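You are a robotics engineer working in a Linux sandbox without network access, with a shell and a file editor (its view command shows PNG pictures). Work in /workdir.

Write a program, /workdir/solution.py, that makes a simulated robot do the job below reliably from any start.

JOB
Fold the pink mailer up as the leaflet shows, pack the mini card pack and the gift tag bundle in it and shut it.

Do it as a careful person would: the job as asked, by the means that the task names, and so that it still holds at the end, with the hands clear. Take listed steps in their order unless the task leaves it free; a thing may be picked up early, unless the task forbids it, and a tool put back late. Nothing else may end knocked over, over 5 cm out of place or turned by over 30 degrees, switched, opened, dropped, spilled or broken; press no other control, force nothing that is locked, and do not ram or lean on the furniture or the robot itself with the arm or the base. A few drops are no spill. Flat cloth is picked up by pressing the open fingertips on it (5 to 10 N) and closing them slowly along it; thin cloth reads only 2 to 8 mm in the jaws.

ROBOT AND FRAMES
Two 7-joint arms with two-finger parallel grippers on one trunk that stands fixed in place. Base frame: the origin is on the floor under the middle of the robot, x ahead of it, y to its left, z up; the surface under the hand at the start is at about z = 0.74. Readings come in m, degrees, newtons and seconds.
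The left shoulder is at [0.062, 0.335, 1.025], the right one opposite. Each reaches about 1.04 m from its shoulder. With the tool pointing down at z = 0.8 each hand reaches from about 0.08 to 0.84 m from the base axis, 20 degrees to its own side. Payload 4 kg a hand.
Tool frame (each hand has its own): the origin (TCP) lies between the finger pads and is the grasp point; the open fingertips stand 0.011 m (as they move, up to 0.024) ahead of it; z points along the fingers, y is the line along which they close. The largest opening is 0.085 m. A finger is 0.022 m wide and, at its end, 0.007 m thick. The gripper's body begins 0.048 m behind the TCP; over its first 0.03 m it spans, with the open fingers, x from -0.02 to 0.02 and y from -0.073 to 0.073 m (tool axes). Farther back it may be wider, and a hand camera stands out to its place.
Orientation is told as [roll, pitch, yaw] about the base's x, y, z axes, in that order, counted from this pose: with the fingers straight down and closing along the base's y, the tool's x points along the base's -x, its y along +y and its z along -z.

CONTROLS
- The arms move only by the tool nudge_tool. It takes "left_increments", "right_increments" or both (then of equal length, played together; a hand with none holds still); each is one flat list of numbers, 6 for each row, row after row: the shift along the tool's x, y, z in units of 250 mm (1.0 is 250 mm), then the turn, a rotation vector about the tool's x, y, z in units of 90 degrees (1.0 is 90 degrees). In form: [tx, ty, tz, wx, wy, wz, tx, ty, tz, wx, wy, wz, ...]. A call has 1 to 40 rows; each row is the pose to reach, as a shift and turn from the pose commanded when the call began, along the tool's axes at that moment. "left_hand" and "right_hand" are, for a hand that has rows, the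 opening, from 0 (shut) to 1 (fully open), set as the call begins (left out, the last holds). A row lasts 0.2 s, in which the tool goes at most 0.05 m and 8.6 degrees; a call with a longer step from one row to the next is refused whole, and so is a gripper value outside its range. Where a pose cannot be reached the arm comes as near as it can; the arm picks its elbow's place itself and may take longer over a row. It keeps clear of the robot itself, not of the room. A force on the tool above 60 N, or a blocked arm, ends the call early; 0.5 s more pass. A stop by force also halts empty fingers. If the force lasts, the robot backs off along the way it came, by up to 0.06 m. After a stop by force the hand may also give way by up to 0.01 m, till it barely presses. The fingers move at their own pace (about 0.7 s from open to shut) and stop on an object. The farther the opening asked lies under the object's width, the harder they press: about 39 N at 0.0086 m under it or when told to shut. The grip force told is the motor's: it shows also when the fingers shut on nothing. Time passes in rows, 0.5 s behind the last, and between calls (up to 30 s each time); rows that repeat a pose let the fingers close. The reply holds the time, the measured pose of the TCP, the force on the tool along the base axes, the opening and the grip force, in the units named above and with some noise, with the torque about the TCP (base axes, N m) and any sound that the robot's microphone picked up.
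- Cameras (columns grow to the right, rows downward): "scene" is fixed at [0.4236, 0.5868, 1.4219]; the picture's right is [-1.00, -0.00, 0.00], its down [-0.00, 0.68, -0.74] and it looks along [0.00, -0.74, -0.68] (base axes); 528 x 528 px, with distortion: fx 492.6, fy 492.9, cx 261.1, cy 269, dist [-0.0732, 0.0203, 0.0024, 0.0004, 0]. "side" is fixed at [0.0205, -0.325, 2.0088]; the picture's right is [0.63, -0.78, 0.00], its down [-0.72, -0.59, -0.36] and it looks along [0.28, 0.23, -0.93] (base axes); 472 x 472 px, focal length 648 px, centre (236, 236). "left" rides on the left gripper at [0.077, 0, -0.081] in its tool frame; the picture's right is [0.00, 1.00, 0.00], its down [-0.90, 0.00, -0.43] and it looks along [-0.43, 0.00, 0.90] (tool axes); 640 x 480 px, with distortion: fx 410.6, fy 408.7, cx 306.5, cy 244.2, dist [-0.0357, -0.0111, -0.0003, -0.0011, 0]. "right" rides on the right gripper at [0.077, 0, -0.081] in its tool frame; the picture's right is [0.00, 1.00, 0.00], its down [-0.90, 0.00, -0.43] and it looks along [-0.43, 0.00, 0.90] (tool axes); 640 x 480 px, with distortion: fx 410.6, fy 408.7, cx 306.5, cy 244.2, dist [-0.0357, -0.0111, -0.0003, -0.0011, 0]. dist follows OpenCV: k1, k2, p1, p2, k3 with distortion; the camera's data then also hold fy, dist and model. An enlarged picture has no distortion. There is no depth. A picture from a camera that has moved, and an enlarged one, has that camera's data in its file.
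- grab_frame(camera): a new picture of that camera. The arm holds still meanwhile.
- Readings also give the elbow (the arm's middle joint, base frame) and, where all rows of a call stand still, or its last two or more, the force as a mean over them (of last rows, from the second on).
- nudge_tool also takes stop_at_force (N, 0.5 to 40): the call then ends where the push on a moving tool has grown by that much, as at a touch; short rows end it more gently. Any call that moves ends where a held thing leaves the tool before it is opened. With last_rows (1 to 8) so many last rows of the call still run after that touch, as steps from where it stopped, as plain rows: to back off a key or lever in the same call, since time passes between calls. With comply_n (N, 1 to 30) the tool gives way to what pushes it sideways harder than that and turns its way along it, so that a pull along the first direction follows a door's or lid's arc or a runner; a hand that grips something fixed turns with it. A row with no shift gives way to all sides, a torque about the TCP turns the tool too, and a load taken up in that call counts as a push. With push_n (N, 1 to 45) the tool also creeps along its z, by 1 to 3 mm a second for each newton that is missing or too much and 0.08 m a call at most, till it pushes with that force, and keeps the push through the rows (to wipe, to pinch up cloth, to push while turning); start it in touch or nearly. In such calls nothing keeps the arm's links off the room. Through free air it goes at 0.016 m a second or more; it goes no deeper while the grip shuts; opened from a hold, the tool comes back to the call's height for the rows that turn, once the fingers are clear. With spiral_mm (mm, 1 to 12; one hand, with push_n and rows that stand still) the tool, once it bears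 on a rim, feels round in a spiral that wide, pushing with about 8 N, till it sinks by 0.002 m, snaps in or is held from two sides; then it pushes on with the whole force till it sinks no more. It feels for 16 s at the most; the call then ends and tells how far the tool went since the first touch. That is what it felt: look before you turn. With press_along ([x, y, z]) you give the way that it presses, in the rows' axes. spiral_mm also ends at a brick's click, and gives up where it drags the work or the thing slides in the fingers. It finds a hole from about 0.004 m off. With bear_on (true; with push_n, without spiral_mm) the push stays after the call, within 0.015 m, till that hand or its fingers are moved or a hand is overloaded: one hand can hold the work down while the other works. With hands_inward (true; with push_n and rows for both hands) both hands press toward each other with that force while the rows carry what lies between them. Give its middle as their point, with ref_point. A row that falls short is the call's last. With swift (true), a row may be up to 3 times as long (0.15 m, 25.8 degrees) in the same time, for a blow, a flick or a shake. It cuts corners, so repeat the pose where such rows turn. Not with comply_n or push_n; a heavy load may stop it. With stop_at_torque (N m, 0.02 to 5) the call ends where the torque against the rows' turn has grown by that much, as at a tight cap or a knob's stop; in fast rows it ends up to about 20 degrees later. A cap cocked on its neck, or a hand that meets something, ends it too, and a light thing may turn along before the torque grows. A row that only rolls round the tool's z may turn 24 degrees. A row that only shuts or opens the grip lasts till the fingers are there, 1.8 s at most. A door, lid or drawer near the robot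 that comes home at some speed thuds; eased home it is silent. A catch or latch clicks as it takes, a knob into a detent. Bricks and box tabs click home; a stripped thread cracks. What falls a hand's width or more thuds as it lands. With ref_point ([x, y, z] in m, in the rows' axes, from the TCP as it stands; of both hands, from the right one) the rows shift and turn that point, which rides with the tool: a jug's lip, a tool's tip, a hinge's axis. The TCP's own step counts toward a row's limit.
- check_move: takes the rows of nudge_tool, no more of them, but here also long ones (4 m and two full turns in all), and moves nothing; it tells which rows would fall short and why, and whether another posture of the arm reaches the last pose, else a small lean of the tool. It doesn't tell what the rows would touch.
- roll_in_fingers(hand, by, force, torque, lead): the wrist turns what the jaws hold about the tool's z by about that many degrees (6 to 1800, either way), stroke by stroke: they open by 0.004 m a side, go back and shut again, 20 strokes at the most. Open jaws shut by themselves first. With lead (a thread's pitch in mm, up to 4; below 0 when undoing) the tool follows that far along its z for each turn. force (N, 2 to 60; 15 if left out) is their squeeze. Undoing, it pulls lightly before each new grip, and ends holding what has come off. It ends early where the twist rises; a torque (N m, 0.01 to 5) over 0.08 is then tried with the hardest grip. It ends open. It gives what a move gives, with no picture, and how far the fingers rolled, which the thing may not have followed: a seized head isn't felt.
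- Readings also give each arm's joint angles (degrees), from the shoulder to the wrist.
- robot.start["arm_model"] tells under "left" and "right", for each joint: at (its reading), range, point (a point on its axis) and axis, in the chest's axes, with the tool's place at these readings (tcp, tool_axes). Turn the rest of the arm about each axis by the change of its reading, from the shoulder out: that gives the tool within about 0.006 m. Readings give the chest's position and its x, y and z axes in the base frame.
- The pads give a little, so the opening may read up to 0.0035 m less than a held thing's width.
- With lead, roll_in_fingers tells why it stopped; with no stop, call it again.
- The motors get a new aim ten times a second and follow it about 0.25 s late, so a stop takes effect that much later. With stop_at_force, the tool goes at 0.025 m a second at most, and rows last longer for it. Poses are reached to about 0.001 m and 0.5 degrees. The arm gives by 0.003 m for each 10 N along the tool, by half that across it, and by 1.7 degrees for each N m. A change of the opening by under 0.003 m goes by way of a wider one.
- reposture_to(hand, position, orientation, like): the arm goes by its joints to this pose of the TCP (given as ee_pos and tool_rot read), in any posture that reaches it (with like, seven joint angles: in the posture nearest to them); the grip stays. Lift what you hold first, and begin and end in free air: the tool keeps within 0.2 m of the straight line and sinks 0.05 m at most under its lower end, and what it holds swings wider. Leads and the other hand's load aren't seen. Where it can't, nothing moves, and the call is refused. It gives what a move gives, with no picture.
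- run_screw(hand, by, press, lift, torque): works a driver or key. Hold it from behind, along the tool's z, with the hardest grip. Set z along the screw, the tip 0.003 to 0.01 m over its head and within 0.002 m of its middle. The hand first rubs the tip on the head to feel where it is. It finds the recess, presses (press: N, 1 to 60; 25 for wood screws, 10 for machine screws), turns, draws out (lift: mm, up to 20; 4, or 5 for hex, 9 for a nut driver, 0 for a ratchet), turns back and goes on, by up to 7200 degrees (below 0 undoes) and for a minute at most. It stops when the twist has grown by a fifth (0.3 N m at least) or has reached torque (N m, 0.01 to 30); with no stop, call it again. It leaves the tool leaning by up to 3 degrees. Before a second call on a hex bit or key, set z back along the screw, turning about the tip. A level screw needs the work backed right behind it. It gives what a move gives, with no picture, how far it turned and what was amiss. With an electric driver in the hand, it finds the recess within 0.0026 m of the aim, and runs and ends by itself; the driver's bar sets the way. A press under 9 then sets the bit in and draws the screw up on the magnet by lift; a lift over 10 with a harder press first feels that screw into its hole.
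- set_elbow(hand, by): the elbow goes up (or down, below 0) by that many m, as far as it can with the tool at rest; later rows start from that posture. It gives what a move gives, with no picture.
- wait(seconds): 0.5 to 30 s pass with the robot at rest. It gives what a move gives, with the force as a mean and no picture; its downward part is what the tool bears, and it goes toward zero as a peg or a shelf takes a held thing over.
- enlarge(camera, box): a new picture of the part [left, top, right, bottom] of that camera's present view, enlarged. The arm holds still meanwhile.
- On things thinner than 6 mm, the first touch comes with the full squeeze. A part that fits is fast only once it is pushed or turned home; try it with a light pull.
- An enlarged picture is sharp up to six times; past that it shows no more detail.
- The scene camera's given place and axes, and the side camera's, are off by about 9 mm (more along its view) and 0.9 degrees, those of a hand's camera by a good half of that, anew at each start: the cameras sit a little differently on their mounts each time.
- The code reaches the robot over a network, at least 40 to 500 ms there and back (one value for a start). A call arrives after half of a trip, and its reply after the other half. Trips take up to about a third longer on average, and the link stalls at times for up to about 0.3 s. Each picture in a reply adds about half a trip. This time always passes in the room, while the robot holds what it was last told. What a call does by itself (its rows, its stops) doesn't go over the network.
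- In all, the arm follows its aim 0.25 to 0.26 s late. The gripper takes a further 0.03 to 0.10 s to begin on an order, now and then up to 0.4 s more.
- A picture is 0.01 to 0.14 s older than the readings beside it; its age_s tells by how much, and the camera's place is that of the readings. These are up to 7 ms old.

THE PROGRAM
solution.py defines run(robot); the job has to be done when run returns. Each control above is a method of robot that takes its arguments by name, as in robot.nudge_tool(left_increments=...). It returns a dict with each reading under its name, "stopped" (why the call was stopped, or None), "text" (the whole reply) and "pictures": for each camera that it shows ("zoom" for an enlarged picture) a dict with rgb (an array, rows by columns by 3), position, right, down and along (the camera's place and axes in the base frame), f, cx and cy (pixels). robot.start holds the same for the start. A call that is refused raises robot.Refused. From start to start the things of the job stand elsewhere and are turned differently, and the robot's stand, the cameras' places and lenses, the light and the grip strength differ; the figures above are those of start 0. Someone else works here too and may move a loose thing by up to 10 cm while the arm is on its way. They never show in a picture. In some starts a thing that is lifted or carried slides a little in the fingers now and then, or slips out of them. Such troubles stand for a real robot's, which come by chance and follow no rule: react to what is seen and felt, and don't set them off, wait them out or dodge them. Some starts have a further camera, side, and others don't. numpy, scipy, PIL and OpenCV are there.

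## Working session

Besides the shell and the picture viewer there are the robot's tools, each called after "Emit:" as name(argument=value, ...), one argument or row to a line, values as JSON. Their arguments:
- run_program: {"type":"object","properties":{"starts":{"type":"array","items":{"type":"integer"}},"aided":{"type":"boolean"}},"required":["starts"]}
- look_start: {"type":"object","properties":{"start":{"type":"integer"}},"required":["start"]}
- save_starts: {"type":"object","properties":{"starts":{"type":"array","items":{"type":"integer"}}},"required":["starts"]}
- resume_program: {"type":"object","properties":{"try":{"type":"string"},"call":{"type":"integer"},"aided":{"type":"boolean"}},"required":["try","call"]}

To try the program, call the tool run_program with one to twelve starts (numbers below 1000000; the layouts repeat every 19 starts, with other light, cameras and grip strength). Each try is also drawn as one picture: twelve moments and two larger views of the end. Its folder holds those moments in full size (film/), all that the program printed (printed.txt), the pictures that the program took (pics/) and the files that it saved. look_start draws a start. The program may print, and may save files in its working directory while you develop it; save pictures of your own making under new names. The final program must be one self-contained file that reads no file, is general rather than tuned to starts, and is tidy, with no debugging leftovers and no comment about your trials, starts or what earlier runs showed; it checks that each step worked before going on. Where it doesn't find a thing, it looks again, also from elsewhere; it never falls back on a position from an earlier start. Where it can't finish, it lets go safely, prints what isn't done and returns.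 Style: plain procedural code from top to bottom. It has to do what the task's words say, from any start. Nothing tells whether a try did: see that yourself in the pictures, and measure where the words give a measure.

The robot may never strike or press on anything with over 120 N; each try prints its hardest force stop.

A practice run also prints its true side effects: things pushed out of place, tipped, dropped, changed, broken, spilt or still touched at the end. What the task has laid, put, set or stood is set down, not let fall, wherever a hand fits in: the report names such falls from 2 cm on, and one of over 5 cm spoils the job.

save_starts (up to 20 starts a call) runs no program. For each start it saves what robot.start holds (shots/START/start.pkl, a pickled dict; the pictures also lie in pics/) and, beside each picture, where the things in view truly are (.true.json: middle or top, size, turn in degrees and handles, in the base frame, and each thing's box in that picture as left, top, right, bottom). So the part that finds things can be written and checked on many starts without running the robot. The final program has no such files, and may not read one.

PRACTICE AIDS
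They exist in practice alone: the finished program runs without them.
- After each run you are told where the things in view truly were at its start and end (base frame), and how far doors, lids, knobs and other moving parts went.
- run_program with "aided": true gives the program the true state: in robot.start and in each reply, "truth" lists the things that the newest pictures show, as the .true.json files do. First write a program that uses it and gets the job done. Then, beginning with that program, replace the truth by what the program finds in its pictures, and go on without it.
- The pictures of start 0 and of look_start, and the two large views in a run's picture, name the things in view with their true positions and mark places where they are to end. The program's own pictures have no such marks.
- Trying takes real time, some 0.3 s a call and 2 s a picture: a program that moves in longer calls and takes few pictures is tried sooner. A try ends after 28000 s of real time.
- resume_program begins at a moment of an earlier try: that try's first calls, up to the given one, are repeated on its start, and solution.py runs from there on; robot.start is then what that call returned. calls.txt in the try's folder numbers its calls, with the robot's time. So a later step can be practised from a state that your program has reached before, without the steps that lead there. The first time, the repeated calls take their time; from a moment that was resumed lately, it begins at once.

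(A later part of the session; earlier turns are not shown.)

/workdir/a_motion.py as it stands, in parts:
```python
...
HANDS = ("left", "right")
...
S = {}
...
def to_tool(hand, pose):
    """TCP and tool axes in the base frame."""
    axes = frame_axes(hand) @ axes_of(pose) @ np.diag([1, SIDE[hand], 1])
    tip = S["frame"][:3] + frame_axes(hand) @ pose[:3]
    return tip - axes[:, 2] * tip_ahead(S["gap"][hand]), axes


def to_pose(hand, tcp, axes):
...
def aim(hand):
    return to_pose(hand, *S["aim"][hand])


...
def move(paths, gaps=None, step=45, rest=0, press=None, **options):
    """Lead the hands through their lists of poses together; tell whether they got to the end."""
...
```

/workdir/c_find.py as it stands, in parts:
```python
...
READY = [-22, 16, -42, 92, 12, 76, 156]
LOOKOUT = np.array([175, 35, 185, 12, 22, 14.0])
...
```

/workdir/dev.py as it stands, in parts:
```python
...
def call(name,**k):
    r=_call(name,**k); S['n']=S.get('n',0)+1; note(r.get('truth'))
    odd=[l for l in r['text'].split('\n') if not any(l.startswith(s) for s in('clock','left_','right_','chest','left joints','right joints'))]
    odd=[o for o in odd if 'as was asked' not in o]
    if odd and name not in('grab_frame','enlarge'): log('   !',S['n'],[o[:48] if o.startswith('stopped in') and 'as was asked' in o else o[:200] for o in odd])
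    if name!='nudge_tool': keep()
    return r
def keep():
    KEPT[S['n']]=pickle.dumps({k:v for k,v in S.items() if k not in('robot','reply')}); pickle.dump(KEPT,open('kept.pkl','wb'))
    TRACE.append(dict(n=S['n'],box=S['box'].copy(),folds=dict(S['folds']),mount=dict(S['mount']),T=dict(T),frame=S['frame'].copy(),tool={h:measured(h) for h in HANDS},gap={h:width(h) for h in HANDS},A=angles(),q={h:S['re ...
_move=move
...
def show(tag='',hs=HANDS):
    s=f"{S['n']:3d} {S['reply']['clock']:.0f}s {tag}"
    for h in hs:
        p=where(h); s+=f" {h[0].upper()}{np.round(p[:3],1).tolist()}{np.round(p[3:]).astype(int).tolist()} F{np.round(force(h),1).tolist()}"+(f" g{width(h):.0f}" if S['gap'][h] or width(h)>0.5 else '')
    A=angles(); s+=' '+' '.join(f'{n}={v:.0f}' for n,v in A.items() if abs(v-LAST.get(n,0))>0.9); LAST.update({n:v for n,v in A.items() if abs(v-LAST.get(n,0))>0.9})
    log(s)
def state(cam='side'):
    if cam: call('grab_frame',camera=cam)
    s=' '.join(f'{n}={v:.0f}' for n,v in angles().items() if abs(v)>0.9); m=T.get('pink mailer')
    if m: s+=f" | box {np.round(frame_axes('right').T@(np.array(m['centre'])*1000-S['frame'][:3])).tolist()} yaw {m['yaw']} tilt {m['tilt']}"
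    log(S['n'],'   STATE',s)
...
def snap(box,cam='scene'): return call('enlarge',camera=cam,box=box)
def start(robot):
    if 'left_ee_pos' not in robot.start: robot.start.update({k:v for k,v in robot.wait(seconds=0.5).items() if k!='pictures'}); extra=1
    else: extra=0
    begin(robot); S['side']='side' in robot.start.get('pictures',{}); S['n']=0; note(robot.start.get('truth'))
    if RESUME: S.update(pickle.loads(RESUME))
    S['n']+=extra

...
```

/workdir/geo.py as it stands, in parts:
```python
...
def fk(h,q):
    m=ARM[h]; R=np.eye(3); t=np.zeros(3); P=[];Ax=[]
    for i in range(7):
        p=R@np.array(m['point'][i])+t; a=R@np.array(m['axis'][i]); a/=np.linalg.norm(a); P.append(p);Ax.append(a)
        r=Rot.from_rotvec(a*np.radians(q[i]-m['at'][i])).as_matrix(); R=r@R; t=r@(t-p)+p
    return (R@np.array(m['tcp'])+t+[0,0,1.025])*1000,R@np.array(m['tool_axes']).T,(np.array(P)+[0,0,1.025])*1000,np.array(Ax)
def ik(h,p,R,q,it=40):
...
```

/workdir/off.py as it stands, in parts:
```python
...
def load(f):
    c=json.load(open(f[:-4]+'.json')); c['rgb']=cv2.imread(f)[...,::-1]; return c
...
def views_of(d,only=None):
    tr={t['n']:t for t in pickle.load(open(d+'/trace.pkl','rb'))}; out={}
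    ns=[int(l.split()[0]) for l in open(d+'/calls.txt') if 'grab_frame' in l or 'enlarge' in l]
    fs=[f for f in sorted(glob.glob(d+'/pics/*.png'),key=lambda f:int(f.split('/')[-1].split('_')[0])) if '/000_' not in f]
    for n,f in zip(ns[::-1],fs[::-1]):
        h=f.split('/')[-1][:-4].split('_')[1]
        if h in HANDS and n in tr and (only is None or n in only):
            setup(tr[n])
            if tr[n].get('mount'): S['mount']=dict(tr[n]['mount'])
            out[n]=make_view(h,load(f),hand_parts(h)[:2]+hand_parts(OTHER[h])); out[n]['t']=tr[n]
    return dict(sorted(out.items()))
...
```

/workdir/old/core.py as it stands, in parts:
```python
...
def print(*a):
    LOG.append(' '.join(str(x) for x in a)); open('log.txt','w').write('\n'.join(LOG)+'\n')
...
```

```bash
cd /workdir && ./lg 3
```

```text
05:25:57
runs/048_start10
survey@8 box[325 104 -96] err[1.5 -1.1 -0.4] foot 667 [[436 402 -174] [411 -184 10]]
pick@14 w48.2 [187 420 19 170]
drag@25 drag@32 square_up@35 box[373 -6 -87] err[2.5 -0.2 -0.0]
calibrate@62 box[370 -6 -87]
>@65 box[370 -6 -87] m2 
start_front_wall@76 >@79 box[370 -5 -87] m1 F=12
raise_back_wall@94 >@96 box[360 6 -85] m1 B=45
overfold_back_wall@105 >@111 box[358 7 -85] m3 F=14 B=89 Lbe=-16 Rbe=-16
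drag@115 >@118 box[422 4 -89] m2 B=86
drag@122 >@125 box[453 1 -90] m2 lid=-3/0
raise_front_wall@134 >@136 box[454 0 -89] m4 F=92 B=86/84 lid=-3/0 Rbe=-19/-16 Lfe=-29 Rfe=-30
fold_ears r@141 >@143 box[455 0 -89] m3 F=81 B=71 lid=1 Rbe=89 Rfe=89
grip_front_wall r@146 >@150 box[456 -1 -89] m4 F=88
fold_ears l@155 straighten_back_wall@158 >@160 box[456 -1 -89] m5 B=88 Lbe=88 Lfe=88
   ! 177 ['heard: click click']
raise_side l@169 roll_side l@179 >@184 box[456 -1 -89] m4 B=85 Lo=90 Li=88
grip_front_wall l@187 >@189 box[456 0 -89] m3 
   ! 206 ['heard: click click']
raise_side r@198 roll_side r@208 >@216 box[456 -1 -89] m4 Ro=90 Ri=88/94
pick@223 w48.2 [385 411 19 171]
in hand [38 9 102 -78 56] [36 6 103 -89 12]
227 435s down R[37.9 -5.9 13.8][0 -12 0] F[-0.6 -0.3 0.9] g48 F=87 B=85 Lfe=89 Lo=90 Lt=91 Li=88 Rfe=89 Rbe=89 Ro=90 Rt=86 Ri=94
in box [39 5 21 -90 72] [37 5 21 90 0]
put_in g@232 pick@239 w54.1 [408 443 23 187]
in hand [-32 0 102 86 58] [-35 2 100 90 12]
243 466s down L[35.6 -7.0 18.8][0 -12 0] F[0.5 0.2 0.1] g54 Lbe=89
in box [-36 1 21 -89 72] [-36 1 21 -89 0]
put_in m@248 >@254 box[456 0 -89] m4 Ri=88/94
grip_lid l@257 >@259 box[451 0 -88] m5 lid=3/5
261 493s  L[62.2 58.8 97.4][89 85 1] F[0.1 -2.1 0.2] g3 R[-0.3 7.5 157.1][0 0 0] F[-0.3 1.1 2.9] lid=5 tuck=103 Lw=1 Rw=1
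266 505s  L[63.3 60.4 97.4][90 85 0] F[0.5 1.2 -0.6] g3 R[45.9 35.9 119.8][0 72 -17] F[0.2 -1.1 0.0] tuck=51 Lw=-1 Rw=156
fold_tuck r@263 fold_wing r@267 >@269 box[451 -1 -88] m5 tuck=50 Rw=91/89
277 531s  L[47.1 36.6 119.5][0 71 -18] F[0.4 -1.9 -0.5] R[85.4 -1.3 62.2][0 74 0] F[1.8 -1.3 26.3] lid=-5 Lw=162 Ro=90 Rw=89
hold_side_wall r@272 fold_wing l@278 >@280 box[451 1 -88] m7 B=90 lid=-0 Ri=88/94 Lw=93
282 544s  L[-8.5 -17.9 72.7][90 0 -11] F[-2.5 -2.6 1.9] g60 B=91 lid=66 tuck=108 Lw=93
283 545s  L[-8.7 -15.2 72.0][90 0 -5] F[1.1 -1.9 8.9] g61 lid=69 tuck=114
284 547s  L[-8.8 -62.7 65.5][90 0 -4] F[-0.4 0.6 1.2] g67 lid=84 tuck=94
286 550s  L[-9.8 -66.2 53.3][90 0 -5] F[1.0 1.7 8.8] g68 lid=91 tuck=88
close_lid l@287 >@292 box[451 1 -88] m3 F=90 lid=88 Ri=88/94 tuck=90
runs/048_start16
survey@8 box[372 12 -113] err[2.4 0.6 -0.2] foot 632 [[338 267 178] [440 -301 82]]
pick@14 w54.2 [281 348 20 179]
pick@24 w48.2 [293 450 23 98]
drag@35 drag@42 square_up@45 box[339 8 -92] err[1.6 -0.1 -0.0]
calibrate@72 box[337 9 -92]
>@75 box[337 9 -92] m1 
   ! 82 ['stops so far: 1 the hardest at 60 N' 'stopped in row 2 (left hand): the force on the tool passed its limit at 60 N (the readings are from after the stop); the commanded pose is now the measured one']
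   ! 83 ['stops so far: 1 the hardest at 60 N']
   ! 84 ['stops so far: 1 the hardest at 60 N']
   ! 85 ['stops so far: 1 the hardest at 60 N']
   ! 86 ['stops so far: 1 the hardest at 60 N']
   ! 87 ['stops so far: 1 the hardest at 60 N']
start_front_wall@86 >@89 box[342 7 -92] m1 
   ! 90 ['stops so far: 1 the hardest at 60 N']
   ! 91 ['stops so far: 1 the hardest at 60 N']
   ! 92 ['stops so far: 1 the hardest at 60 N']
   ! 93 ['stops so far: 1 the hardest at 60 N']
   ! 94 ['stops so far: 1 the hardest at 60 N']
   ! 95 ['stops so far: 1 the hardest at 60 N']
   ! 96 ['stops so far: 1 the hardest at 60 N']
   ! 97 ['stops so far: 1 the hardest at 60 N']
   ! 98 ['stops so far: 1 the hardest at 60 N']
   ! 99 ['stops so far: 1 the hardest at 60 N']
   ! 100 ['stops so far: 1 the hardest at 60 N']
   ! 101 ['stops so far: 1 the hardest at 60 N']
   ! 102 ['stops so far: 1 the hardest at 60 N']
   ! 103 ['stops so far: 1 the hardest at 60 N']
   ! 104 ['stops so far: 1 the hardest at 60 N']
   ! 105 ['stops so far: 1 the hardest at 60 N']
raise_back_wall@104 >@106 box[341 7 -92] m1 
   ! 107 ['stops so far: 1 the hardest at 60 N']
   ! 108 ['stops so far: 1 the hardest at 60 N']
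   ! 109 ['stops so far: 1 the hardest at 60 N']
   ! 110 ['stops so far: 1 the hardest at 60 N']
   ! 111 ['stops so far: 1 the hardest at 60 N']
   ! 112 ['stops so far: 1 the hardest at 60 N']
   ! 113 ['stops so far: 1 the hardest at 60 N']
   ! 114 ['stops so far: 1 the hardest at 60 N']
   ! 115 ['stops so far: 1 the hardest at 60 N']
   ! 116 ['stops so far: 1 the hardest at 60 N']
   ! 117 ['stops so far: 1 the hardest at 60 N']
   ! 118 ['stops so far: 1 the hardest at 60 N']
   ! 119 ['stops so far: 1 the hardest at 60 N']
overfold_back_wall@115 >@121 box[341 8 -92] m1 
   ! 122 ['stops so far: 1 the hardest at 60 N']
   ! 123 ['stops so far: 1 the hardest at 60 N']
   ! 124 ['stops so far: 1 the hardest at 60 N']
   ! 125 ['stops so far: 1 the hardest at 60 N']
   ! 126 ['stops so far: 1 the hardest at 60 N']
drag@125 >@128 box[395 3 -91] m1 
   ! 129 ['stops so far: 1 the hardest at 60 N']
   ! 130 ['stops so far: 1 the hardest at 60 N']
   ! 131 ['stops so far: 1 the hardest at 60 N']
   ! 132 ['stops so far: 1 the hardest at 60 N']
   ! 133 ['stops so far: 1 the hardest at 60 N']
drag@132 >@135 box[433 2 -91] m1 
   ! 136 ['stops so far: 1 the hardest at 60 N']
   ! 137 ['stops so far: 1 the hardest at 60 N']
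   ! 138 ['stops so far: 1 the hardest at 60 N']
   ! 139 ['stops so far: 1 the hardest at 60 N']
   ! 140 ['stops so far: 1 the hardest at 60 N']
   ! 141 ['stops so far: 1 the hardest at 60 N']
   ! 142 ['stops so far: 1 the hardest at 60 N']
   ! 143 ['stops so far: 1 the hardest at 60 N']
   ! 144 ['stops so far: 1 the hardest at 60 N']
   ! 145 ['stops so far: 1 the hardest at 60 N']
raise_front_wall@144 >@146 box[433 2 -91] m2 Rfe=-27
   ! 147 ['stops so far: 1 the hardest at 60 N']
   ! 148 ['stops so far: 1 the hardest at 60 N']
   ! 149 ['stops so far: 1 the hardest at 60 N']
   ! 150 ['stops so far: 1 the hardest at 60 N']
   ! 151 ['stops so far: 1 the hardest at 60 N']
   ! 152 ['stops so far: 1 the hardest at 60 N']
fold_ears r@151 >@153 box[433 2 -91] m1 Rfe=-0
   ! 154 ['stops so far: 1 the hardest at 60 N']
   ! 155 ['stops so far: 1 the hardest at 60 N']
   ! 156 ['stops so far: 1 the hardest at 60 N']
   ! 157 ['stops so far: 1 the hardest at 60 N']
   ! 158 ['stops so far: 1 the hardest at 60 N']
   ! 159 ['stops so far: 1 the hardest at 60 N']
grip_front_wall r@156 >@160 box[432 2 -91] m1 
   ! 161 ['stops so far: 1 the hardest at 60 N']
   ! 162 ['stops so far: 1 the hardest at 60 N']
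   ! 163 ['stops so far: 1 the hardest at 60 N']
   ! 164 ['stops so far: 1 the hardest at 60 N']
   ! 165 ['stops so far: 1 the hardest at 60 N']
   ! 166 ['stops so far: 1 the hardest at 60 N']
   ! 167 ['stops so far: 1 the hardest at 60 N']
   ! 168 ['stops so far: 1 the hardest at 60 N']
   ! 169 ['stops so far: 1 the hardest at 60 N']
fold_ears l@165 straighten_back_wall@168 >@170 box[432 2 -91] m1 
   ! 171 ['stops so far: 1 the hardest at 60 N']
   ! 172 ['stops so far: 1 the hardest at 60 N']
   ! 173 ['stops so far: 1 the hardest at 60 N']
   ! 174 ['stops so far: 1 the hardest at 60 N']
   ! 175 ['stops so far: 1 the hardest at 60 N']
   ! 176 ['stops so far: 1 the hardest at 60 N']
   ! 177 ['stops so far: 1 the hardest at 60 N']
   ! 178 ['stops so far: 1 the hardest at 60 N']
   ! 179 ['stops so far: 1 the hardest at 60 N']
   ! 180 ['stops so far: 1 the hardest at 60 N']
   ! 181 ['stops so far: 1 the hardest at 60 N']
   ! 182 ['stops so far: 1 the hardest at 60 N']
   ! 183 ['stops so far: 1 the hardest at 60 N']
   ! 184 ['stops so far: 1 the hardest at 60 N']
   ! 185 ['stops so far: 1 the hardest at 60 N']
   ! 186 ['stops so far: 1 the hardest at 60 N']
   ! 187 ['stops so far: 1 the hardest at 60 N']
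   ! 188 ['stops so far: 1 the hardest at 60 N']
   ! 189 ['stops so far: 1 the hardest at 60 N']
   ! 190 ['stops so far: 1 the hardest at 60 N']
   ! 191 ['stops so far: 1 the hardest at 60 N']
   ! 192 ['stops so far: 1 the hardest at 60 N']
raise_side l@179 roll_side l@189 >@194 box[432 -6 -90] m9 Lo=-2/0 Li=-10/0
   ! 195 ['stops so far: 1 the hardest at 60 N']
   ! 196 ['stops so far: 1 the hardest at 60 N']
   ! 197 ['stops so far: 1 the hardest at 60 N']
   ! 198 ['stops so far: 1 the hardest at 60 N']
grip_front_wall l@197 >@199 box[432 -5 -90] m2 Lo=-6/0 Li=-84/0
   ! 200 ['stops so far: 1 the hardest at 60 N']
   ! 201 ['stops so far: 1 the hardest at 60 N']
   ! 202 ['stops so far: 1 the hardest at 60 N']
   ! 203 ['stops so far: 1 the hardest at 60 N']
   ! 204 ['stops so far: 1 the hardest at 60 N']
   ! 205 ['stops so far: 1 the hardest at 60 N']
   ! 206 ['stops so far: 1 the hardest at 60 N']
   ! 207 ['stops so far: 1 the hardest at 60 N']
   ! 208 ['stops so far: 1 the hardest at 60 N']
   ! 209 ['stops so far: 1 the hardest at 60 N']
   ! 210 ['stops so far: 1 the hardest at 60 N']
   ! 211 ['stops so far: 1 the hardest at 60 N']
   ! 212 ['stops so far: 1 the hardest at 60 N']
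   ! 213 ['stops so far: 1 the hardest at 60 N']
   ! 214 ['stops so far: 1 the hardest at 60 N']
   ! 215 ['stops so far: 1 the hardest at 60 N']
   ! 216 ['stops so far: 1 the hardest at 60 N']
   ! 217 ['stops so far: 1 the hardest at 60 N']
   ! 218 ['stops so far: 1 the hardest at 60 N']
   ! 219 ['stops so far: 1 the hardest at 60 N']
   ! 220 ['stops so far: 1 the hardest at 60 N']
   ! 221 ['stops so far: 1 the hardest at 60 N']
   ! 222 ['stops so far: 1 the hardest at 60 N']
   ! 223 ['stops so far: 1 the hardest at 60 N']
   ! 224 ['stops so far: 1 the hardest at 60 N']
raise_side r@208 roll_side r@218 >@226 box[432 4 -91] m3 Lo=-7/0 Li=-77/0 Ro=-6/0 Ri=-79/0
   ! 227 ['stops so far: 1 the hardest at 60 N']
   ! 228 ['stops so far: 1 the hardest at 60 N']
   ! 230 ['stops so far: 1 the hardest at 60 N']
   ! 231 ['stops so far: 1 the hardest at 60 N']
   ! 232 ['stops so far: 1 the hardest at 60 N']
   ! 233 ['stops so far: 1 the hardest at 60 N']
pick@233 w48.1 [384 447 21 98]
   ! 234 ['stops so far: 1 the hardest at 60 N']
   ! 235 ['stops so far: 1 the hardest at 60 N']
in hand [37 9 102 -78 53] [35 5 105 -90 12]
   ! 237 ['stops so far: 1 the hardest at 60 N']
237 435s down R[38.0 -7.7 13.6][0 -12 0] F[0.4 -0.2 0.7] g48 
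   ! 238 ['stops so far: 1 the hardest at 60 N']
   ! 239 ['stops so far: 1 the hardest at 60 N']
   ! 240 ['stops so far: 1 the hardest at 60 N']
in box [37 5 21 90 57] [38 5 21 -90 0]
   ! 242 ['stops so far: 1 the hardest at 60 N']
   ! 243 ['stops so far: 1 the hardest at 60 N']
   ! 244 ['stops so far: 1 the hardest at 60 N']
   ! 246 ['stops so far: 1 the hardest at 60 N']
   ! 247 ['stops so far: 1 the hardest at 60 N']
   ! 248 ['stops so far: 1 the hardest at 60 N']
   ! 249 ['stops so far: 1 the hardest at 60 N']
put_in g@242 pick@249 w54.2 [387 338 23 179]
   ! 250 ['stops so far: 1 the hardest at 60 N']
   ! 251 ['stops so far: 1 the hardest at 60 N']
in hand [-33 0 102 85 60] [-35 -1 104 -90 12]
   ! 253 ['stops so far: 1 the hardest at 60 N']
253 465s down L[36.8 -10.6 18.1][0 -12 0] F[0.5 -0.5 0.0] g54 
   ! 254 ['stops so far: 1 the hardest at 60 N']
   ! 255 ['stops so far: 1 the hardest at 60 N']
   ! 256 ['stops so far: 1 the hardest at 60 N']
in box [-36 -2 21 -90 78] [-36 -1 21 -90 0]
   ! 258 ['stops so far: 1 the hardest at 60 N']
   ! 259 ['stops so far: 1 the hardest at 60 N']
   ! 260 ['stops so far: 1 the hardest at 60 N']
   ! 261 ['stops so far: 1 the hardest at 60 N']
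   ! 262 ['stops so far: 1 the hardest at 60 N']
put_in m@258 >@264 box[432 4 -91] m3 Lo=-7/0 Li=-77/0 Ro=-7/0 Ri=-82/0
   ! 265 ['stops so far: 1 the hardest at 60 N']
   ! 266 ['stops so far: 1 the hardest at 60 N']
   ! 267 ['stops so far: 1 the hardest at 60 N']
   ! 268 ['stops so far: 1 the hardest at 60 N']
grip_lid l@267 >@269 box[432 4 -91] m3 Lo=-7/0 Li=-78/0 Ro=-6/0 Ri=-83/0
   ! 270 ['stops so far: 1 the hardest at 60 N']
   ! 271 ['stops so far: 1 the hardest at 60 N']
271 490s  L[61.3 54.6 98.6][90 85 0] F[1.0 0.3 -0.4] R[0.6 6.4 155.4][0 0 0] F[0.0 -1.0 0.6] 
   ! 272 ['stops so far: 1 the hardest at 60 N']
   ! 273 ['stops so far: 1 the hardest at 60 N']
   ! 274 ['stops so far: 1 the hardest at 60 N']
   ! 275 ['stops so far: 1 the hardest at 60 N']
   ! 276 ['stops so far: 1 the hardest at 60 N']
276 502s  L[61.1 54.5 98.5][90 85 0] F[0.8 -0.7 0.7] R[45.6 35.4 119.8][0 72 -18] F[-0.4 -0.3 0.1] 
   ! 277 ['stops so far: 1 the hardest at 60 N']
   ! 278 ['stops so far: 1 the hardest at 60 N']
fold_tuck r@273 fold_wing r@277 >@279 box[432 5 -91] m3 Lo=-7/0 Li=-78/0 Ro=-6/0 Ri=-83/0
   ! 280 ['stops so far: 1 the hardest at 60 N']
   ! 281 ['stops so far: 1 the hardest at 60 N']
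   ! 282 ['stops so far: 1 the hardest at 60 N']
   ! 283 ['stops so far: 1 the hardest at 60 N']
   ! 284 ['stops so far: 1 the hardest at 60 N']
   ! 285 ['stops so far: 1 the hardest at 60 N']
   ! 286 ['stops so far: 1 the hardest at 60 N']
   ! 287 ['stops so far: 1 the hardest at 60 N']
287 526s  L[45.5 36.0 121.0][0 72 -18] F[-1.0 0.6 0.7] R[82.4 -1.0 28.6][0 69 0] F[-2.8 -0.4 15.6] 
   ! 288 ['stops so far: 1 the hardest at 60 N']
   ! 289 ['stops so far: 1 the hardest at 60 N']
hold_side_wall r@282 fold_wing l@288 >@290 box[432 4 -91] m3 Lo=-6/0 Li=-82/0 Ro=-6/-0 Ri=-83/0
   ! 291 ['stops so far: 1 the hardest at 60 N']
   ! 292 ['stops so far: 1 the hardest at 60 N']
292 538s  L[-11.9 -16.9 73.0][90 0 -11] F[0.7 -0.0 0.5] g59 
   ! 293 ['stops so far: 1 the hardest at 60 N']
293 539s  L[-11.6 -17.5 68.6][90 0 -4] F[0.0 0.2 0.3] g59 
   ! 294 ['stops so far: 1 the hardest at 60 N']
294 541s  L[-10.5 -63.4 66.2][90 0 -4] F[-0.5 -0.1 0.4] g67 
   ! 295 ['stops so far: 1 the hardest at 60 N']
   ! 296 ['stops so far: 1 the hardest at 60 N']
296 544s  L[-11.8 -71.3 23.4][90 0 -4] F[0.4 -0.0 -0.2] g67 
   ! 297 ['stops so far: 1 the hardest at 60 N']
   ! 298 ['stops so far: 1 the hardest at 60 N']
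   ! 299 ['stops so far: 1 the hardest at 60 N']
   ! 300 ['stops so far: 1 the hardest at 60 N']
close_lid l@297 >@302 box[432 4 -91] m3 Lo=-7/0 Li=-77/0 Ro=-6/0 Ri=-83/0 tuck=90
runs/048_start5
survey@8 box[478 -42 -86] err[3.2 -0.9 -0.1] foot 747 [[562 261 -24] [519 -378 173]]
pick@14 w54.4 [265 565 21 156]
drag@25 square_up@28 box[445 4 -92] err[1.9 -1.5 -1.1]
calibrate@55 box[443 6 -91]
>@58 box[443 6 -91] m1 
start_front_wall@69 >@72 box[442 7 -91] m1 F=11
raise_back_wall@87 >@89 box[432 19 -89] m1 F=13 B=44
overfold_back_wall@98 >@104 box[430 20 -89] m3 B=88 Lbe=-15 Rbe=-16
raise_front_wall@113 >@115 box[431 19 -88] m6 F=91 Lfe=33/-29 Rfe=-29
fold_ears r@120 >@122 box[431 19 -88] m4 F=82 B=69 Rbe=89 Lfe=33/-29 Rfe=86
grip_front_wall r@125 >@129 box[432 19 -89] m4 F=87 Lfe=33/-29
fold_ears l@134 straighten_back_wall@137 >@139 box[432 19 -89] m4 B=88 Lbe=86 Lfe=89
raise_side l@148 roll_side l@158 >@163 box[432 19 -89] m3 B=85 Lo=90 Li=88/109
grip_front_wall l@166 >@168 box[432 20 -88] m3 Lo=84 Li=88/78
   ! 185 ['heard: click click']
raise_side r@177 roll_side r@187 >@195 box[446 30 -89] m10 F=85 Lo=86/51 Li=88/64 Ro=90 Ri=88
pick@202 w48.0 [374 527 20 188]
in hand [39 8 102 -82 59] [39 5 106 89 13]
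206 410s down R[38.9 -5.3 12.2][0 -12 0] F[0.5 -0.5 0.9] g48 F=85 B=85 Lfe=87 Lbe=86 Li=64 Rfe=89 Rbe=89 Ro=90 Rt=88 Ri=92 Rw=1
in box [40 7 21 -90 59] [38 7 21 -90 0]
put_in g@211 pick@218 w54.3 [384 559 20 157]
in hand [-33 1 102 85 62] [-35 -2 106 89 12]
222 441s down L[33.8 -8.8 14.8][0 -12 0] F[1.1 -0.3 0.6] g54 Lo=47 Lt=51 Li=67
in box [-34 -2 21 -89 63] [-34 -2 21 -90 0]
```

View /workdir/runs/048_start16/film.png

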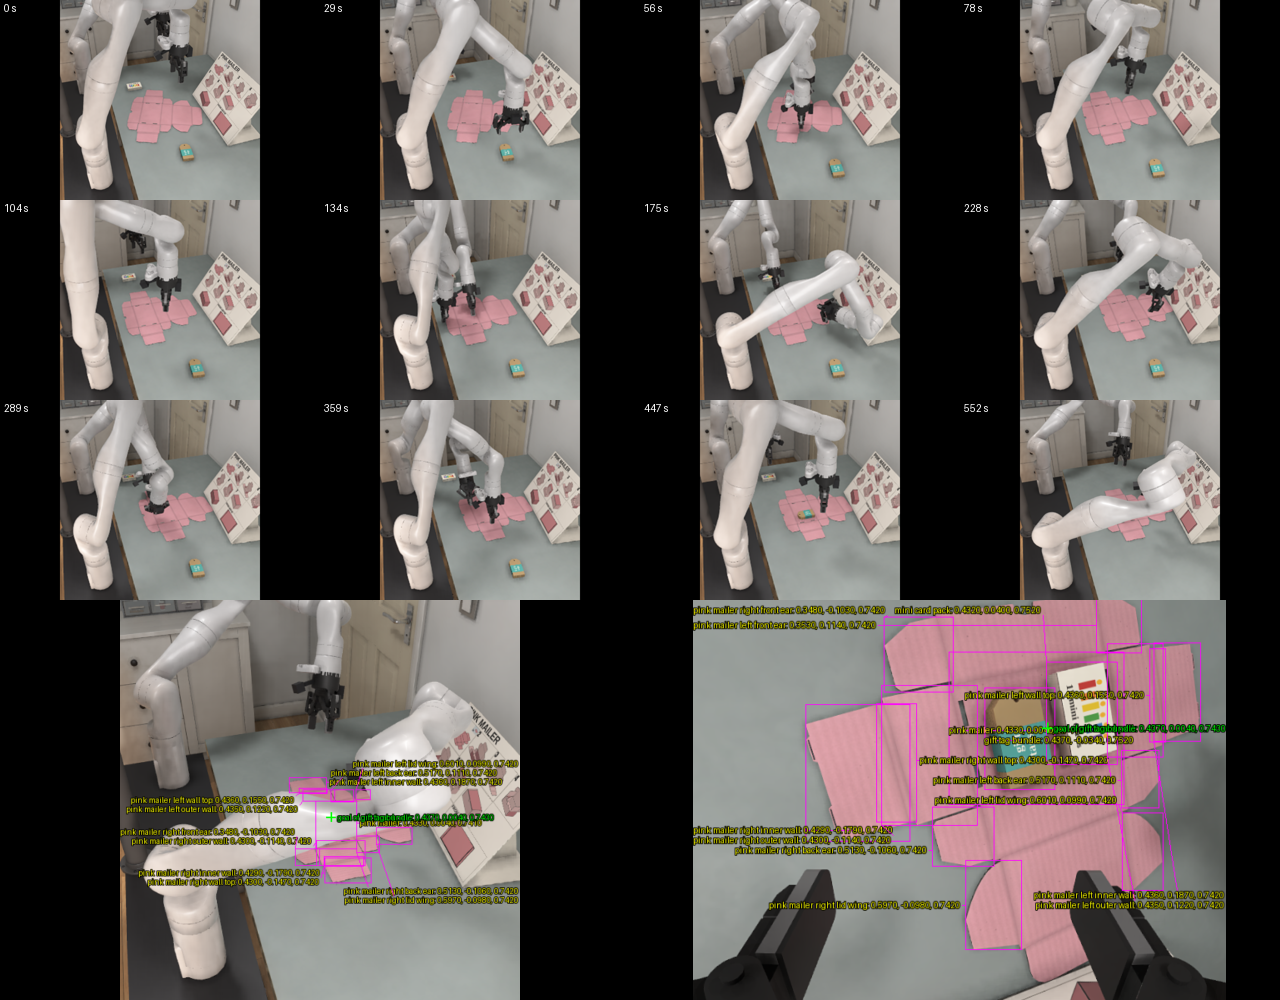

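```bash
cd /workdir && sed -i "s/odd=\[o for o in odd if 'as was asked' not in o\]/odd=[o for o in odd if 'as was asked' not in o and 'stops so far' not in o]/" dev.py && sed -n 76,86p runs/048_start16/calls.txt | cut -c1-260; ls runs/048_start16 runs/048_start16/film; cat > tr.py <<'EOF'
import sys
exec(open('off.py').read())
d='runs/'+sys.argv[1]; a,b=int(sys.argv[2]),int(sys.argv[3]); hs=[h for h in HANDS if h[0] in (sys.argv[4] if len(sys.argv)>4 else 'lr')]
last={}; seen=set()
for t in pickle.load(open(d+'/trace.pkl','rb')):
    if a<=t['n']<=b and t['n'] not in seen:
        seen.add(t['n']); S['frame']=t['frame']; S['gap']={h:max(0,t['gap'][h]) for h in HANDS}; s=f"{t['n']}"
        for h in hs:
            p=to_pose(h,*t['tool'][h]); s+=f" {h[0].upper()}{p[:3].round(1).tolist()}{p[3:].round().astype(int).tolist()} g{t['gap'][h]:.0f}"+(f" F{t['F'][h].round(0).tolist()}" if 'F' in t else '')+(f" q{np.round(t['q'][h]).astype(int).tolist()}" if 'q' in sys.argv[5:] else '')
        s+=' '+' '.join(f'{k}={v:.0f}' for k,v in t['A'].items() if abs(v-last.get(k,-99))>0.9); last.update({k:v for k,v in t['A'].items() if abs(v-last.get(k,-99))>0.9})
        print(s.replace(', ',' '))
    elif t['n']<a: last.update(t['A'])
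EOF
sed -i "s/A=angles(),q=/A=angles(),F={h:force(h) for h in HANDS},q=/" dev.py
python3 tr.py 048_start16 76 86 lr q; python3 tr.py 048_start10 66 76 lr q
```

```text
76 126.3 s nudge_tool
77 127.3 s nudge_tool
78 129.4 s nudge_tool
79 130.2 s nudge_tool
80 132.0 s nudge_tool
81 133.0 s nudge_tool
82 133.8 s nudge_tool
83 135.2 s nudge_tool
84 136.2 s nudge_tool
85 137.4 s nudge_tool
86 138.8 s nudge_tool
runs/048_start16:
calls.txt
film
film.png
kept.pkl
log.txt
pics
printed.txt
solution.py
trace.pkl

runs/048_start16/film:
00_0s.png
01_29s.png
02_56s.png
03_78s.png
04_104s.png
05_134s.png
06_175s.png
07_228s.png
08_289s.png
09_359s.png
10_447s.png
11_552s.png
76 L[-25.6 34.0 35.2][0 30 0] g0 q[2 45 -39 121 -2 6 156] R[29.4 -129.5 26.8][0 0 6] g0 q[60 32 0 122 -11 29 128] 
77 L[-23.9 35.2 7.8][0 30 0] g0 q[3 49 -37 122 0 3 156] R[29.6 -129.1 27.1][0 0 6] g0 q[60 32 0 122 -11 29 128] 
78 L[-24.2 35.7 3.3][0 32 0] g0 q[1 51 -38 122 2 0 156] R[29.6 -129.4 27.1][0 0 6] g0 q[60 32 0 122 -11 29 128] 
79 L[-24.2 35.7 3.3][0 32 0] g0 q[1 51 -38 122 2 0 156] R[29.5 -127.2 4.2][0 0 6] g0 q[58 36 -1 122 -11 25 128] 
80 L[-24.2 35.7 3.3][0 32 0] g0 q[1 51 -38 122 2 0 156] R[28.2 -123.7 1.1][0 0 6] g0 q[57 36 -2 122 -11 25 129] 
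81 L[-24.2 35.7 3.3][0 32 0] g0 q[1 51 -38 122 2 0 156] R[28.1 -123.7 1.3][0 0 7] g0 q[57 36 -2 122 -11 26 129] 
82 L[-23.6 37.1 4.7][0 32 -1] g1 q[1 51 -38 122 2 0 156] R[28.2 -121.8 1.2][0 0 7] g0 q[56 37 -2 121 -11 26 130] 
83 L[-23.9 37.9 4.4][0 32 -1] g0 q[2 51 -38 122 2 0 156] R[28.2 -102.3 19.4][0 0 7] g0 q[54 34 -2 119 -10 30 130] F=1
84 L[-23.9 37.9 4.4][0 32 -1] g0 q[2 51 -38 122 2 0 156] R[28.0 -86.0 28.3][0 0 7] g0 q[52 34 -2 117 -9 33 132] 
85 L[-24.0 37.9 4.4][0 32 -1] g0 q[2 51 -38 122 2 0 156] R[29.0 -110.2 22.7][0 0 7] g0 q[55 34 -2 120 -9 30 129] 
86 L[-21.6 36.5 55.0][0 31 -1] g0 q[-2 44 -43 122 1 8 153] R[28.9 -109.9 22.7][0 0 7] g0 q[55 34 -2 120 -9 30 129] 
66 L[-25.2 36.8 37.6][0 30 0] g0 q[5 45 -36 116 -3 8 152] R[28.5 -133.3 24.7][0 0 6] g0 q[46 33 -10 122 1 29 127] 
67 L[-25.6 35.4 10.3][0 30 0] g0 q[6 49 -35 117 -1 4 152] R[28.6 -133.0 25.2][0 0 6] g0 q[46 33 -10 122 1 29 127] 
68 L[-25.2 35.5 3.4][0 32 0] g0 q[4 51 -36 118 0 1 153] R[28.6 -133.4 25.2][0 0 6] g0 q[46 33 -10 122 1 29 127] 
69 L[-25.2 35.5 3.4][0 32 0] g0 q[4 51 -36 118 0 1 153] R[28.9 -131.7 5.1][0 0 6] g0 q[46 36 -10 122 2 26 127] 
70 L[-25.2 35.5 3.4][0 32 0] g0 q[4 51 -36 118 0 1 153] R[28.8 -124.0 1.0][0 0 6] g0 q[45 37 -10 121 2 26 128] 
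71 L[-25.2 35.6 3.4][0 32 0] g0 q[4 51 -36 118 0 1 153] R[28.9 -123.9 1.2][0 0 7] g0 q[44 37 -10 121 2 27 128] 
72 L[-25.3 36.0 3.4][0 31 0] g0 q[4 51 -36 118 0 1 152] R[29.4 -122.6 9.7][0 0 7] g0 q[44 36 -11 120 2 28 128] F=8
73 L[-25.5 36.5 3.2][0 31 -1] g0 q[4 51 -36 118 0 1 152] R[29.8 -119.9 20.2][0 0 7] g0 q[43 35 -11 120 2 31 129] F=19
74 L[-25.5 36.6 3.2][0 31 -1] g0 q[4 51 -36 118 0 1 152] R[30.0 -113.2 33.8][0 0 7] g0 q[42 33 -12 118 2 34 129] F=33
75 L[-25.5 36.6 3.2][0 31 0] g0 q[4 51 -36 118 0 1 152] R[29.6 -127.5 28.1][0 0 6] g0 q[44 33 -11 121 2 30 126] F=12
76 L[-22.2 33.7 37.6][0 30 0] g0 q[3 46 -38 117 0 8 150] R[29.6 -127.3 27.9][0 0 6] g0 q[44 33 -11 121 2 30 126] 
```

```bash
cd /workdir && python3 tr.py 048_start5 139 160 l; echo; python3 tr.py 048_start10 160 180 l
```

```text
139 L[175.2 35.8 186.6][12 22 14] g85 
140 L[228.6 0.4 24.7][0 -6 0] g0 
141 L[223.2 -1.9 3.6][0 -6 0] g0 
142 L[215.7 -1.2 0.3][0 -6 0] g0 B=86
143 L[214.4 -1.0 0.3][0 -6 0] g0 
144 L[212.0 -0.7 12.9][0 -6 0] g0 Lt=5 Li=5
145 L[205.5 -0.5 29.0][0 -6 0] g0 Lt=14 Li=14
146 L[194.3 -0.5 43.5][0 -6 0] g0 Lt=15 Li=32
147 L[182.1 -0.7 52.4][0 -6 0] g0 Lt=14 Li=49
148 L[228.0 -0.6 9.2][0 30 0] g0 Lt=2 Li=21
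149 L[140.4 1.5 72.5][0 30 -6] g0 Lo=41 Lt=12 Li=42
150 L[157.6 0.7 64.0][0 28 -6] g44 B=85 Lo=46 Lt=11 Li=39
151 L[84.3 -0.2 20.4][0 0 -8] g44 Lfe=89 Lbe=90 Lo=89 Lt=96 Li=60
152 L[85.4 -0.1 20.3][0 0 -8] g9 Lo=90 Lt=70 Li=110
153 L[85.6 -0.6 19.4][0 0 -8] g26 Li=109
154 L[86.6 0.5 74.2][0 0 -8] g26 
155 L[86.2 0.8 70.5][0 0 -8] g0 
156 L[85.0 1.3 64.2][0 1 -7] g0 
157 L[88.2 -2.3 85.5][0 0 -7] g0 
158 L[188.6 -20.8 121.6][0 25 0] g0 
159 L[188.6 -20.8 121.3][0 25 0] g0 
160 L[189.0 -20.4 121.7][0 25 0] g0 

160 L[176.9 35.6 184.7][12 22 14] g85 
161 L[229.3 1.3 25.7][0 -6 0] g0 
162 L[222.7 1.0 5.0][0 -6 0] g0 
163 L[216.5 1.8 0.2][0 -6 0] g0 B=86
164 L[215.7 1.8 0.4][0 -6 0] g0 
165 L[213.6 1.7 11.5][0 -6 0] g0 Lo=1 Lt=4 Li=4
166 L[206.2 1.9 29.0][0 -6 0] g0 Lo=0 Lt=14 Li=14
167 L[195.3 2.0 43.4][0 -6 0] g0 Lt=15 Li=32
168 L[182.7 1.7 52.7][0 -6 0] g0 Lt=14 Li=50
169 L[228.0 -0.9 7.9][0 30 0] g0 Lt=2 Li=21
170 L[139.8 2.4 72.8][0 30 -5] g0 B=85 Lo=42 Lt=12 Li=42
171 L[156.5 2.2 64.0][0 28 -6] g44 Lo=46 Li=40
172 L[84.1 0.5 20.4][0 0 -8] g45 Lfe=89 Lbe=90 Lo=89 Lt=94 Li=60
173 L[85.1 1.3 20.2][0 0 -8] g9 Lo=90 Lt=71 Li=109
174 L[85.3 1.2 19.6][0 0 -8] g26 Lt=74 Li=105
175 L[84.1 1.3 73.3][0 0 -8] g26 
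176 L[83.9 1.7 70.0][0 0 -8] g0 
177 L[81.9 2.0 62.3][0 0 -7] g0 Lt=92 Li=88
178 L[85.0 0.2 81.3][0 0 -7] g0 Lt=91
179 L[189.2 -18.8 120.8][0 25 0] g0 
180 L[188.9 -18.8 120.9][0 25 0] g0 
```

```bash
cd /workdir && cp e.py e_full.py && cat > e.py <<'EOF'
def run(robot):
    start(robot); hand="left"; state('left')
    for n in (22,28,34,40):
        move({hand: [aim(hand)]}, rest=12, press=-W, push_n=n, comply_n=2); state('right'); show()
    snap([200,150,400,350],'scene')
EOF
./mk 048_start5 155
cat > t13.py <<'EOF'
exec(open('off.py').read())
import geo
print(np.array(geo.ARM['left']['range']).tolist())
def q_of(hand,poses,x0,y0=0):
    S['frame']=np.array([x0,y0,740,-90.]); S['gap']={h:0 for h in HANDS}; q=np.array(READY,float); out=[]
    p0,R0,_,_=geo.fk(hand,q)
    for pose in poses:
        p1,R1=to_tool(hand,np.array(pose,float)); w=Rotation.from_matrix(R0.T@R1).as_rotvec()
        for i in range(1,9): q,e,a,P=geo.ik(hand,p0+(p1-p0)*i/8,R0@Rotation.from_rotvec(w*i/8).as_matrix(),q,15)
        p0,R0=p1,R1; out.append(f"{q.round().astype(int).tolist()} e{e:.0f}/{a:.0f}")
    return out
if __name__=='__main__':
  for x0 in (337,370,450):
    for pose in ((-25,35,3,0,30,0),(-25,35,3,0,22,12),(-25,35,3,0,15,20),(-25,35,3,20,15,20),(-25,35,3,0,0,25)):
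        print(x0,pose,q_of('left',[LOOKOUT,pose],x0)[-1])
    print('right',q_of('right',[LOOKOUT,(28,-124,0,0,0,6)],x0)[-1])
EOF
python3 t13.py
```

```text
/workdir/runs/048_start5
[[-175.0, 175.0], [-126.0, 126.0], [-175.0, 175.0], [2.0, 145.0], [-175.0, 175.0], [-117.0, 117.0], [-175.0, 175.0]]
337 (-25, 35, 3, 0, 30, 0) [6, 49, -36, 122, 10, 0, 143] e0/0
337 (-25, 35, 3, 0, 22, 12) [6, 53, -39, 106, 12, 27, 138] e0/0
337 (-25, 35, 3, 0, 15, 20) [9, 57, -39, 94, 12, 45, 135] e0/0
337 (-25, 35, 3, 20, 15, 20) [12, 56, -35, 94, 6, 45, 120] e0/0
337 (-25, 35, 3, 0, 0, 25) [20, 62, -36, 77, 15, 67, 127] e0/0
right [41, 39, -24, 123, 23, 25, 99] e0/0
370 (-25, 35, 3, 0, 30, 0) [3, 51, -37, 116, 11, 5, 145] e0/0
370 (-25, 35, 3, 0, 22, 12) [5, 55, -39, 100, 12, 32, 140] e0/0
370 (-25, 35, 3, 0, 15, 20) [9, 59, -39, 87, 12, 50, 138] e0/0
370 (-25, 35, 3, 20, 15, 20) [11, 57, -34, 88, 6, 49, 122] e0/0
370 (-25, 35, 3, 0, 0, 25) [20, 64, -35, 70, 15, 72, 130] e0/0
right [36, 40, -25, 120, 23, 28, 103] e0/0
450 (-25, 35, 3, 0, 30, 0) [-1, 56, -39, 102, 13, 18, 147] e0/0
450 (-25, 35, 3, 0, 22, 12) [4, 60, -40, 85, 13, 44, 144] e0/0
450 (-25, 35, 3, 0, 15, 20) [9, 65, -39, 70, 13, 62, 142] e0/0
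450 (-25, 35, 3, 20, 15, 20) [11, 64, -34, 70, 8, 62, 125] e0/0
450 (-25, 35, 3, 0, 0, 25) [21, 71, -34, 49, 16, 85, 137] e0/0
right [27, 44, -27, 110, 24, 36, 112] e0/0
```

Emit:
resume_program(
  try="048_start5",
  call=155,
  aided=true,
)

```text
start 5: the program ran to its end; ended at 316 s after 10 calls; force stops 0; side effects: card mailer front is still touched; card mailer left roll is still touched; picture: runs/049_start5/film.png
truly, at the start (base frame, m): pink mailer middle [0.475, -0.041, 0.741], turned -86.0 degrees; mini card pack middle [0.557, 0.264, 0.749], turned -24.0 degrees; pink mailer inside top [0.479, -0.041, 0.743], turned -86.0 degrees; gift tag bundle middle [0.515, -0.371, 0.749], turned 172.0 degrees; pink mailer left inner wall middle [0.462, 0.141, 0.741], turned to 0.0 degrees (shut 90.0, open 0.0); pink mailer left wall top middle [0.464, 0.109, 0.741], turned to 0.0 degrees (shut 90.0, open 0.0); pink mailer right front ear middle [0.402, -0.156, 0.741], turned to -0.0 degrees (shut 90.0, open 0.0); pink mailer left outer wall middle [0.466, 0.076, 0.741], turned to -0.0 degrees (shut 90.0, open 0.0); pink mailer right wall top middle [0.487, -0.192, 0.741], turned to 0.0 degrees (shut 90.0, open 0.0); pink mailer right outer wall middle [0.484, -0.159, 0.741], turned to -0.0 degrees (shut 90.0, open 0.0); pink mailer right inner wall middle [0.489, -0.224, 0.741], turned to 0.0 degrees (shut 90.0, open 0.0); pink mailer left front ear middle [0.385, 0.061, 0.741], turned to -0.0 degrees (shut 90.0, open 0.0); pink mailer left back ear middle [0.549, 0.073, 0.741], turned to 0.0 degrees (shut 90.0, open 0.0); pink mailer front wall middle [0.392, -0.048, 0.741], turned to 0.0 degrees (shut 90.0, open 0.0); pink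 mailer right back ear middle [0.565, -0.144, 0.741], turned to 0.0 degrees (shut 90.0, open 0.0); pink mailer back wall middle [0.559, -0.035, 0.741], turned to -0.0 degrees (shut 90.0, open 0.0)
truly, at the end (base frame, m): pink mailer middle [0.431, 0.019, 0.741], turned -89.0 degrees; mini card pack middle [0.552, 0.387, 0.749], turned -24.0 degrees; pink mailer inside top [0.435, 0.019, 0.743], turned -89.0 degrees; gift tag bundle middle [0.515, -0.371, 0.749], turned 172.0 degrees; pink mailer left wall top middle [0.43, 0.103, 0.8], turned to 94.0 degrees (shut 90.0, open 0.0); pink mailer right front ear middle [0.401, -0.068, 0.771], turned to 85.9 degrees (shut 90.0, open 0.0); pink mailer left outer wall middle [0.43, 0.107, 0.771], turned to 90.4 degrees (shut 90.0, open 0.0); pink mailer left inner wall middle [0.43, 0.101, 0.771], turned to 86.4 degrees (shut 90.0, open 0.0); pink mailer front wall middle [0.376, 0.018, 0.771], turned to 86.9 degrees (shut 90.0, open 0.0); pink mailer left back ear middle [0.462, 0.105, 0.771], turned to 90.0 degrees (shut 90.0, open 0.0); pink mailer left front ear middle [0.398, 0.104, 0.771], turned to 90.0 degrees (shut 90.0, open 0.0); pink mailer left lid wing middle [0.491, 0.119, 0.853], turned to 1.0 degrees (shut 90.0, open 0.0); pink mailer right back ear middle [0.465, -0.066, 0.771], turned to 88.6 degrees (shut 90.0, open 0.0); pink mailer right outer wall middle [0.433, -0.099, 0.742], turned to 0.4 degrees (shut 90.0, open 0.0); pink mailer lid middle [0.493, 0.02, 0.853], turned to 0.5 degrees (shut 90.0, open 0.0); pink mailer back wall middle [0.487, 0.02, 0.771], turned to 86.0 degrees (shut 90.0, open 0.0)
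truly, parts that move: pink mailer left inner wall turns from 90 (shut) to 0 (open) degrees: 0 at the start, 0 to 109.3 on the way, 86.4 at the end; pink mailer left wall top turns from 90 (shut) to 0 (open) degrees: 0 at the start, -0.8 to 97.9 on the way, 94 at the end; pink mailer right front ear turns from 90 (shut) to 0 (open) degrees: -0 at the start, -51.5 to 168 on the way, 85.9 at the end; pink mailer left outer wall turns from 90 (shut) to 0 (open) degrees: -0 at the start, -0.1 to 90.4 on the way, 90.4 at the end; pink mailer right wall top turns from 90 (shut) to 0 (open) degrees: 0 at the start, 0 to 0.1 on the way, 0.1 at the end; pink mailer right outer wall turns from 90 (shut) to 0 (open) degrees: -0 at the start, -0 to 0.4 on the way, 0.4 at the end; pink mailer right inner wall turns from 90 (shut) to 0 (open) degrees: 0 at the start, 0 to 0 on the way, -0 at the end; pink mailer left front ear turns from 90 (shut) to 0 (open) degrees: -0 at the start, -51.5 to 170.7 on the way, 90 at the end
```

```bash
cd /workdir && ./lg
```

```text
05:38:13
runs/049_start5
156    STATE F=87 B=86 Lfe=90 Lbe=90 Lo=90 Lt=76 Li=103 Lw=1 Rfe=86 Rbe=89 | box [-0.0 -1.0 2.0] yaw -89.0 tilt 0
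   ! 157 ['heard: click click']
158    STATE F=87 B=86 Lfe=90 Lbe=90 Lo=90 Lt=88 Li=93 Lw=1 Rfe=86 Rbe=89 | box [-0.0 -1.0 1.0] yaw -89.0 tilt 0
158 304s  L[84.3 1.8 62.5][0 1 -7] F[1.9 0.2 21.4] R[40.6 -57.0 36.4][89 25 -3] F[0.9 1.0 1.4] g3 F=87 B=86 Lfe=90 Lbe=90 Lo=90 Lt=88 Li=93 Lw=1 Rfe=86 Rbe=89
160    STATE F=87 B=86 Lfe=90 Lbe=90 Lo=90 Lt=92 Li=89 Lw=1 Rfe=86 Rbe=89 | box [-0.0 -1.0 1.0] yaw -89.0 tilt 0
160 308s  L[84.4 1.8 61.8][0 1 -5] F[1.0 0.1 27.3] R[40.6 -57.1 36.4][89 25 -3] F[0.2 0.1 1.8] g3 Lt=92 Li=89
162    STATE F=87 B=86 Lfe=90 Lbe=90 Lo=90 Lt=94 Li=87 Lw=1 Rfe=86 Rbe=89 | box [-0.0 -1.0 1.0] yaw -89.0 tilt 0
162 312s  L[84.2 2.1 61.2][0 0 -2] F[-0.7 2.6 33.4] R[40.6 -57.2 36.4][89 25 -3] F[-0.2 0.0 1.1] g3 Lt=94 Li=87
164    STATE F=87 B=86 Lfe=90 Lbe=90 Lo=90 Lt=94 Li=86 Lw=1 Rfe=86 Rbe=89 | box [-0.0 -1.0 1.0] yaw -89.0 tilt 0
164 315s  L[84.3 1.7 60.8][0 0 0] F[-1.2 0.8 38.8] R[40.6 -57.2 36.4][89 25 -3] F[0.0 0.1 0.2] g3 
```

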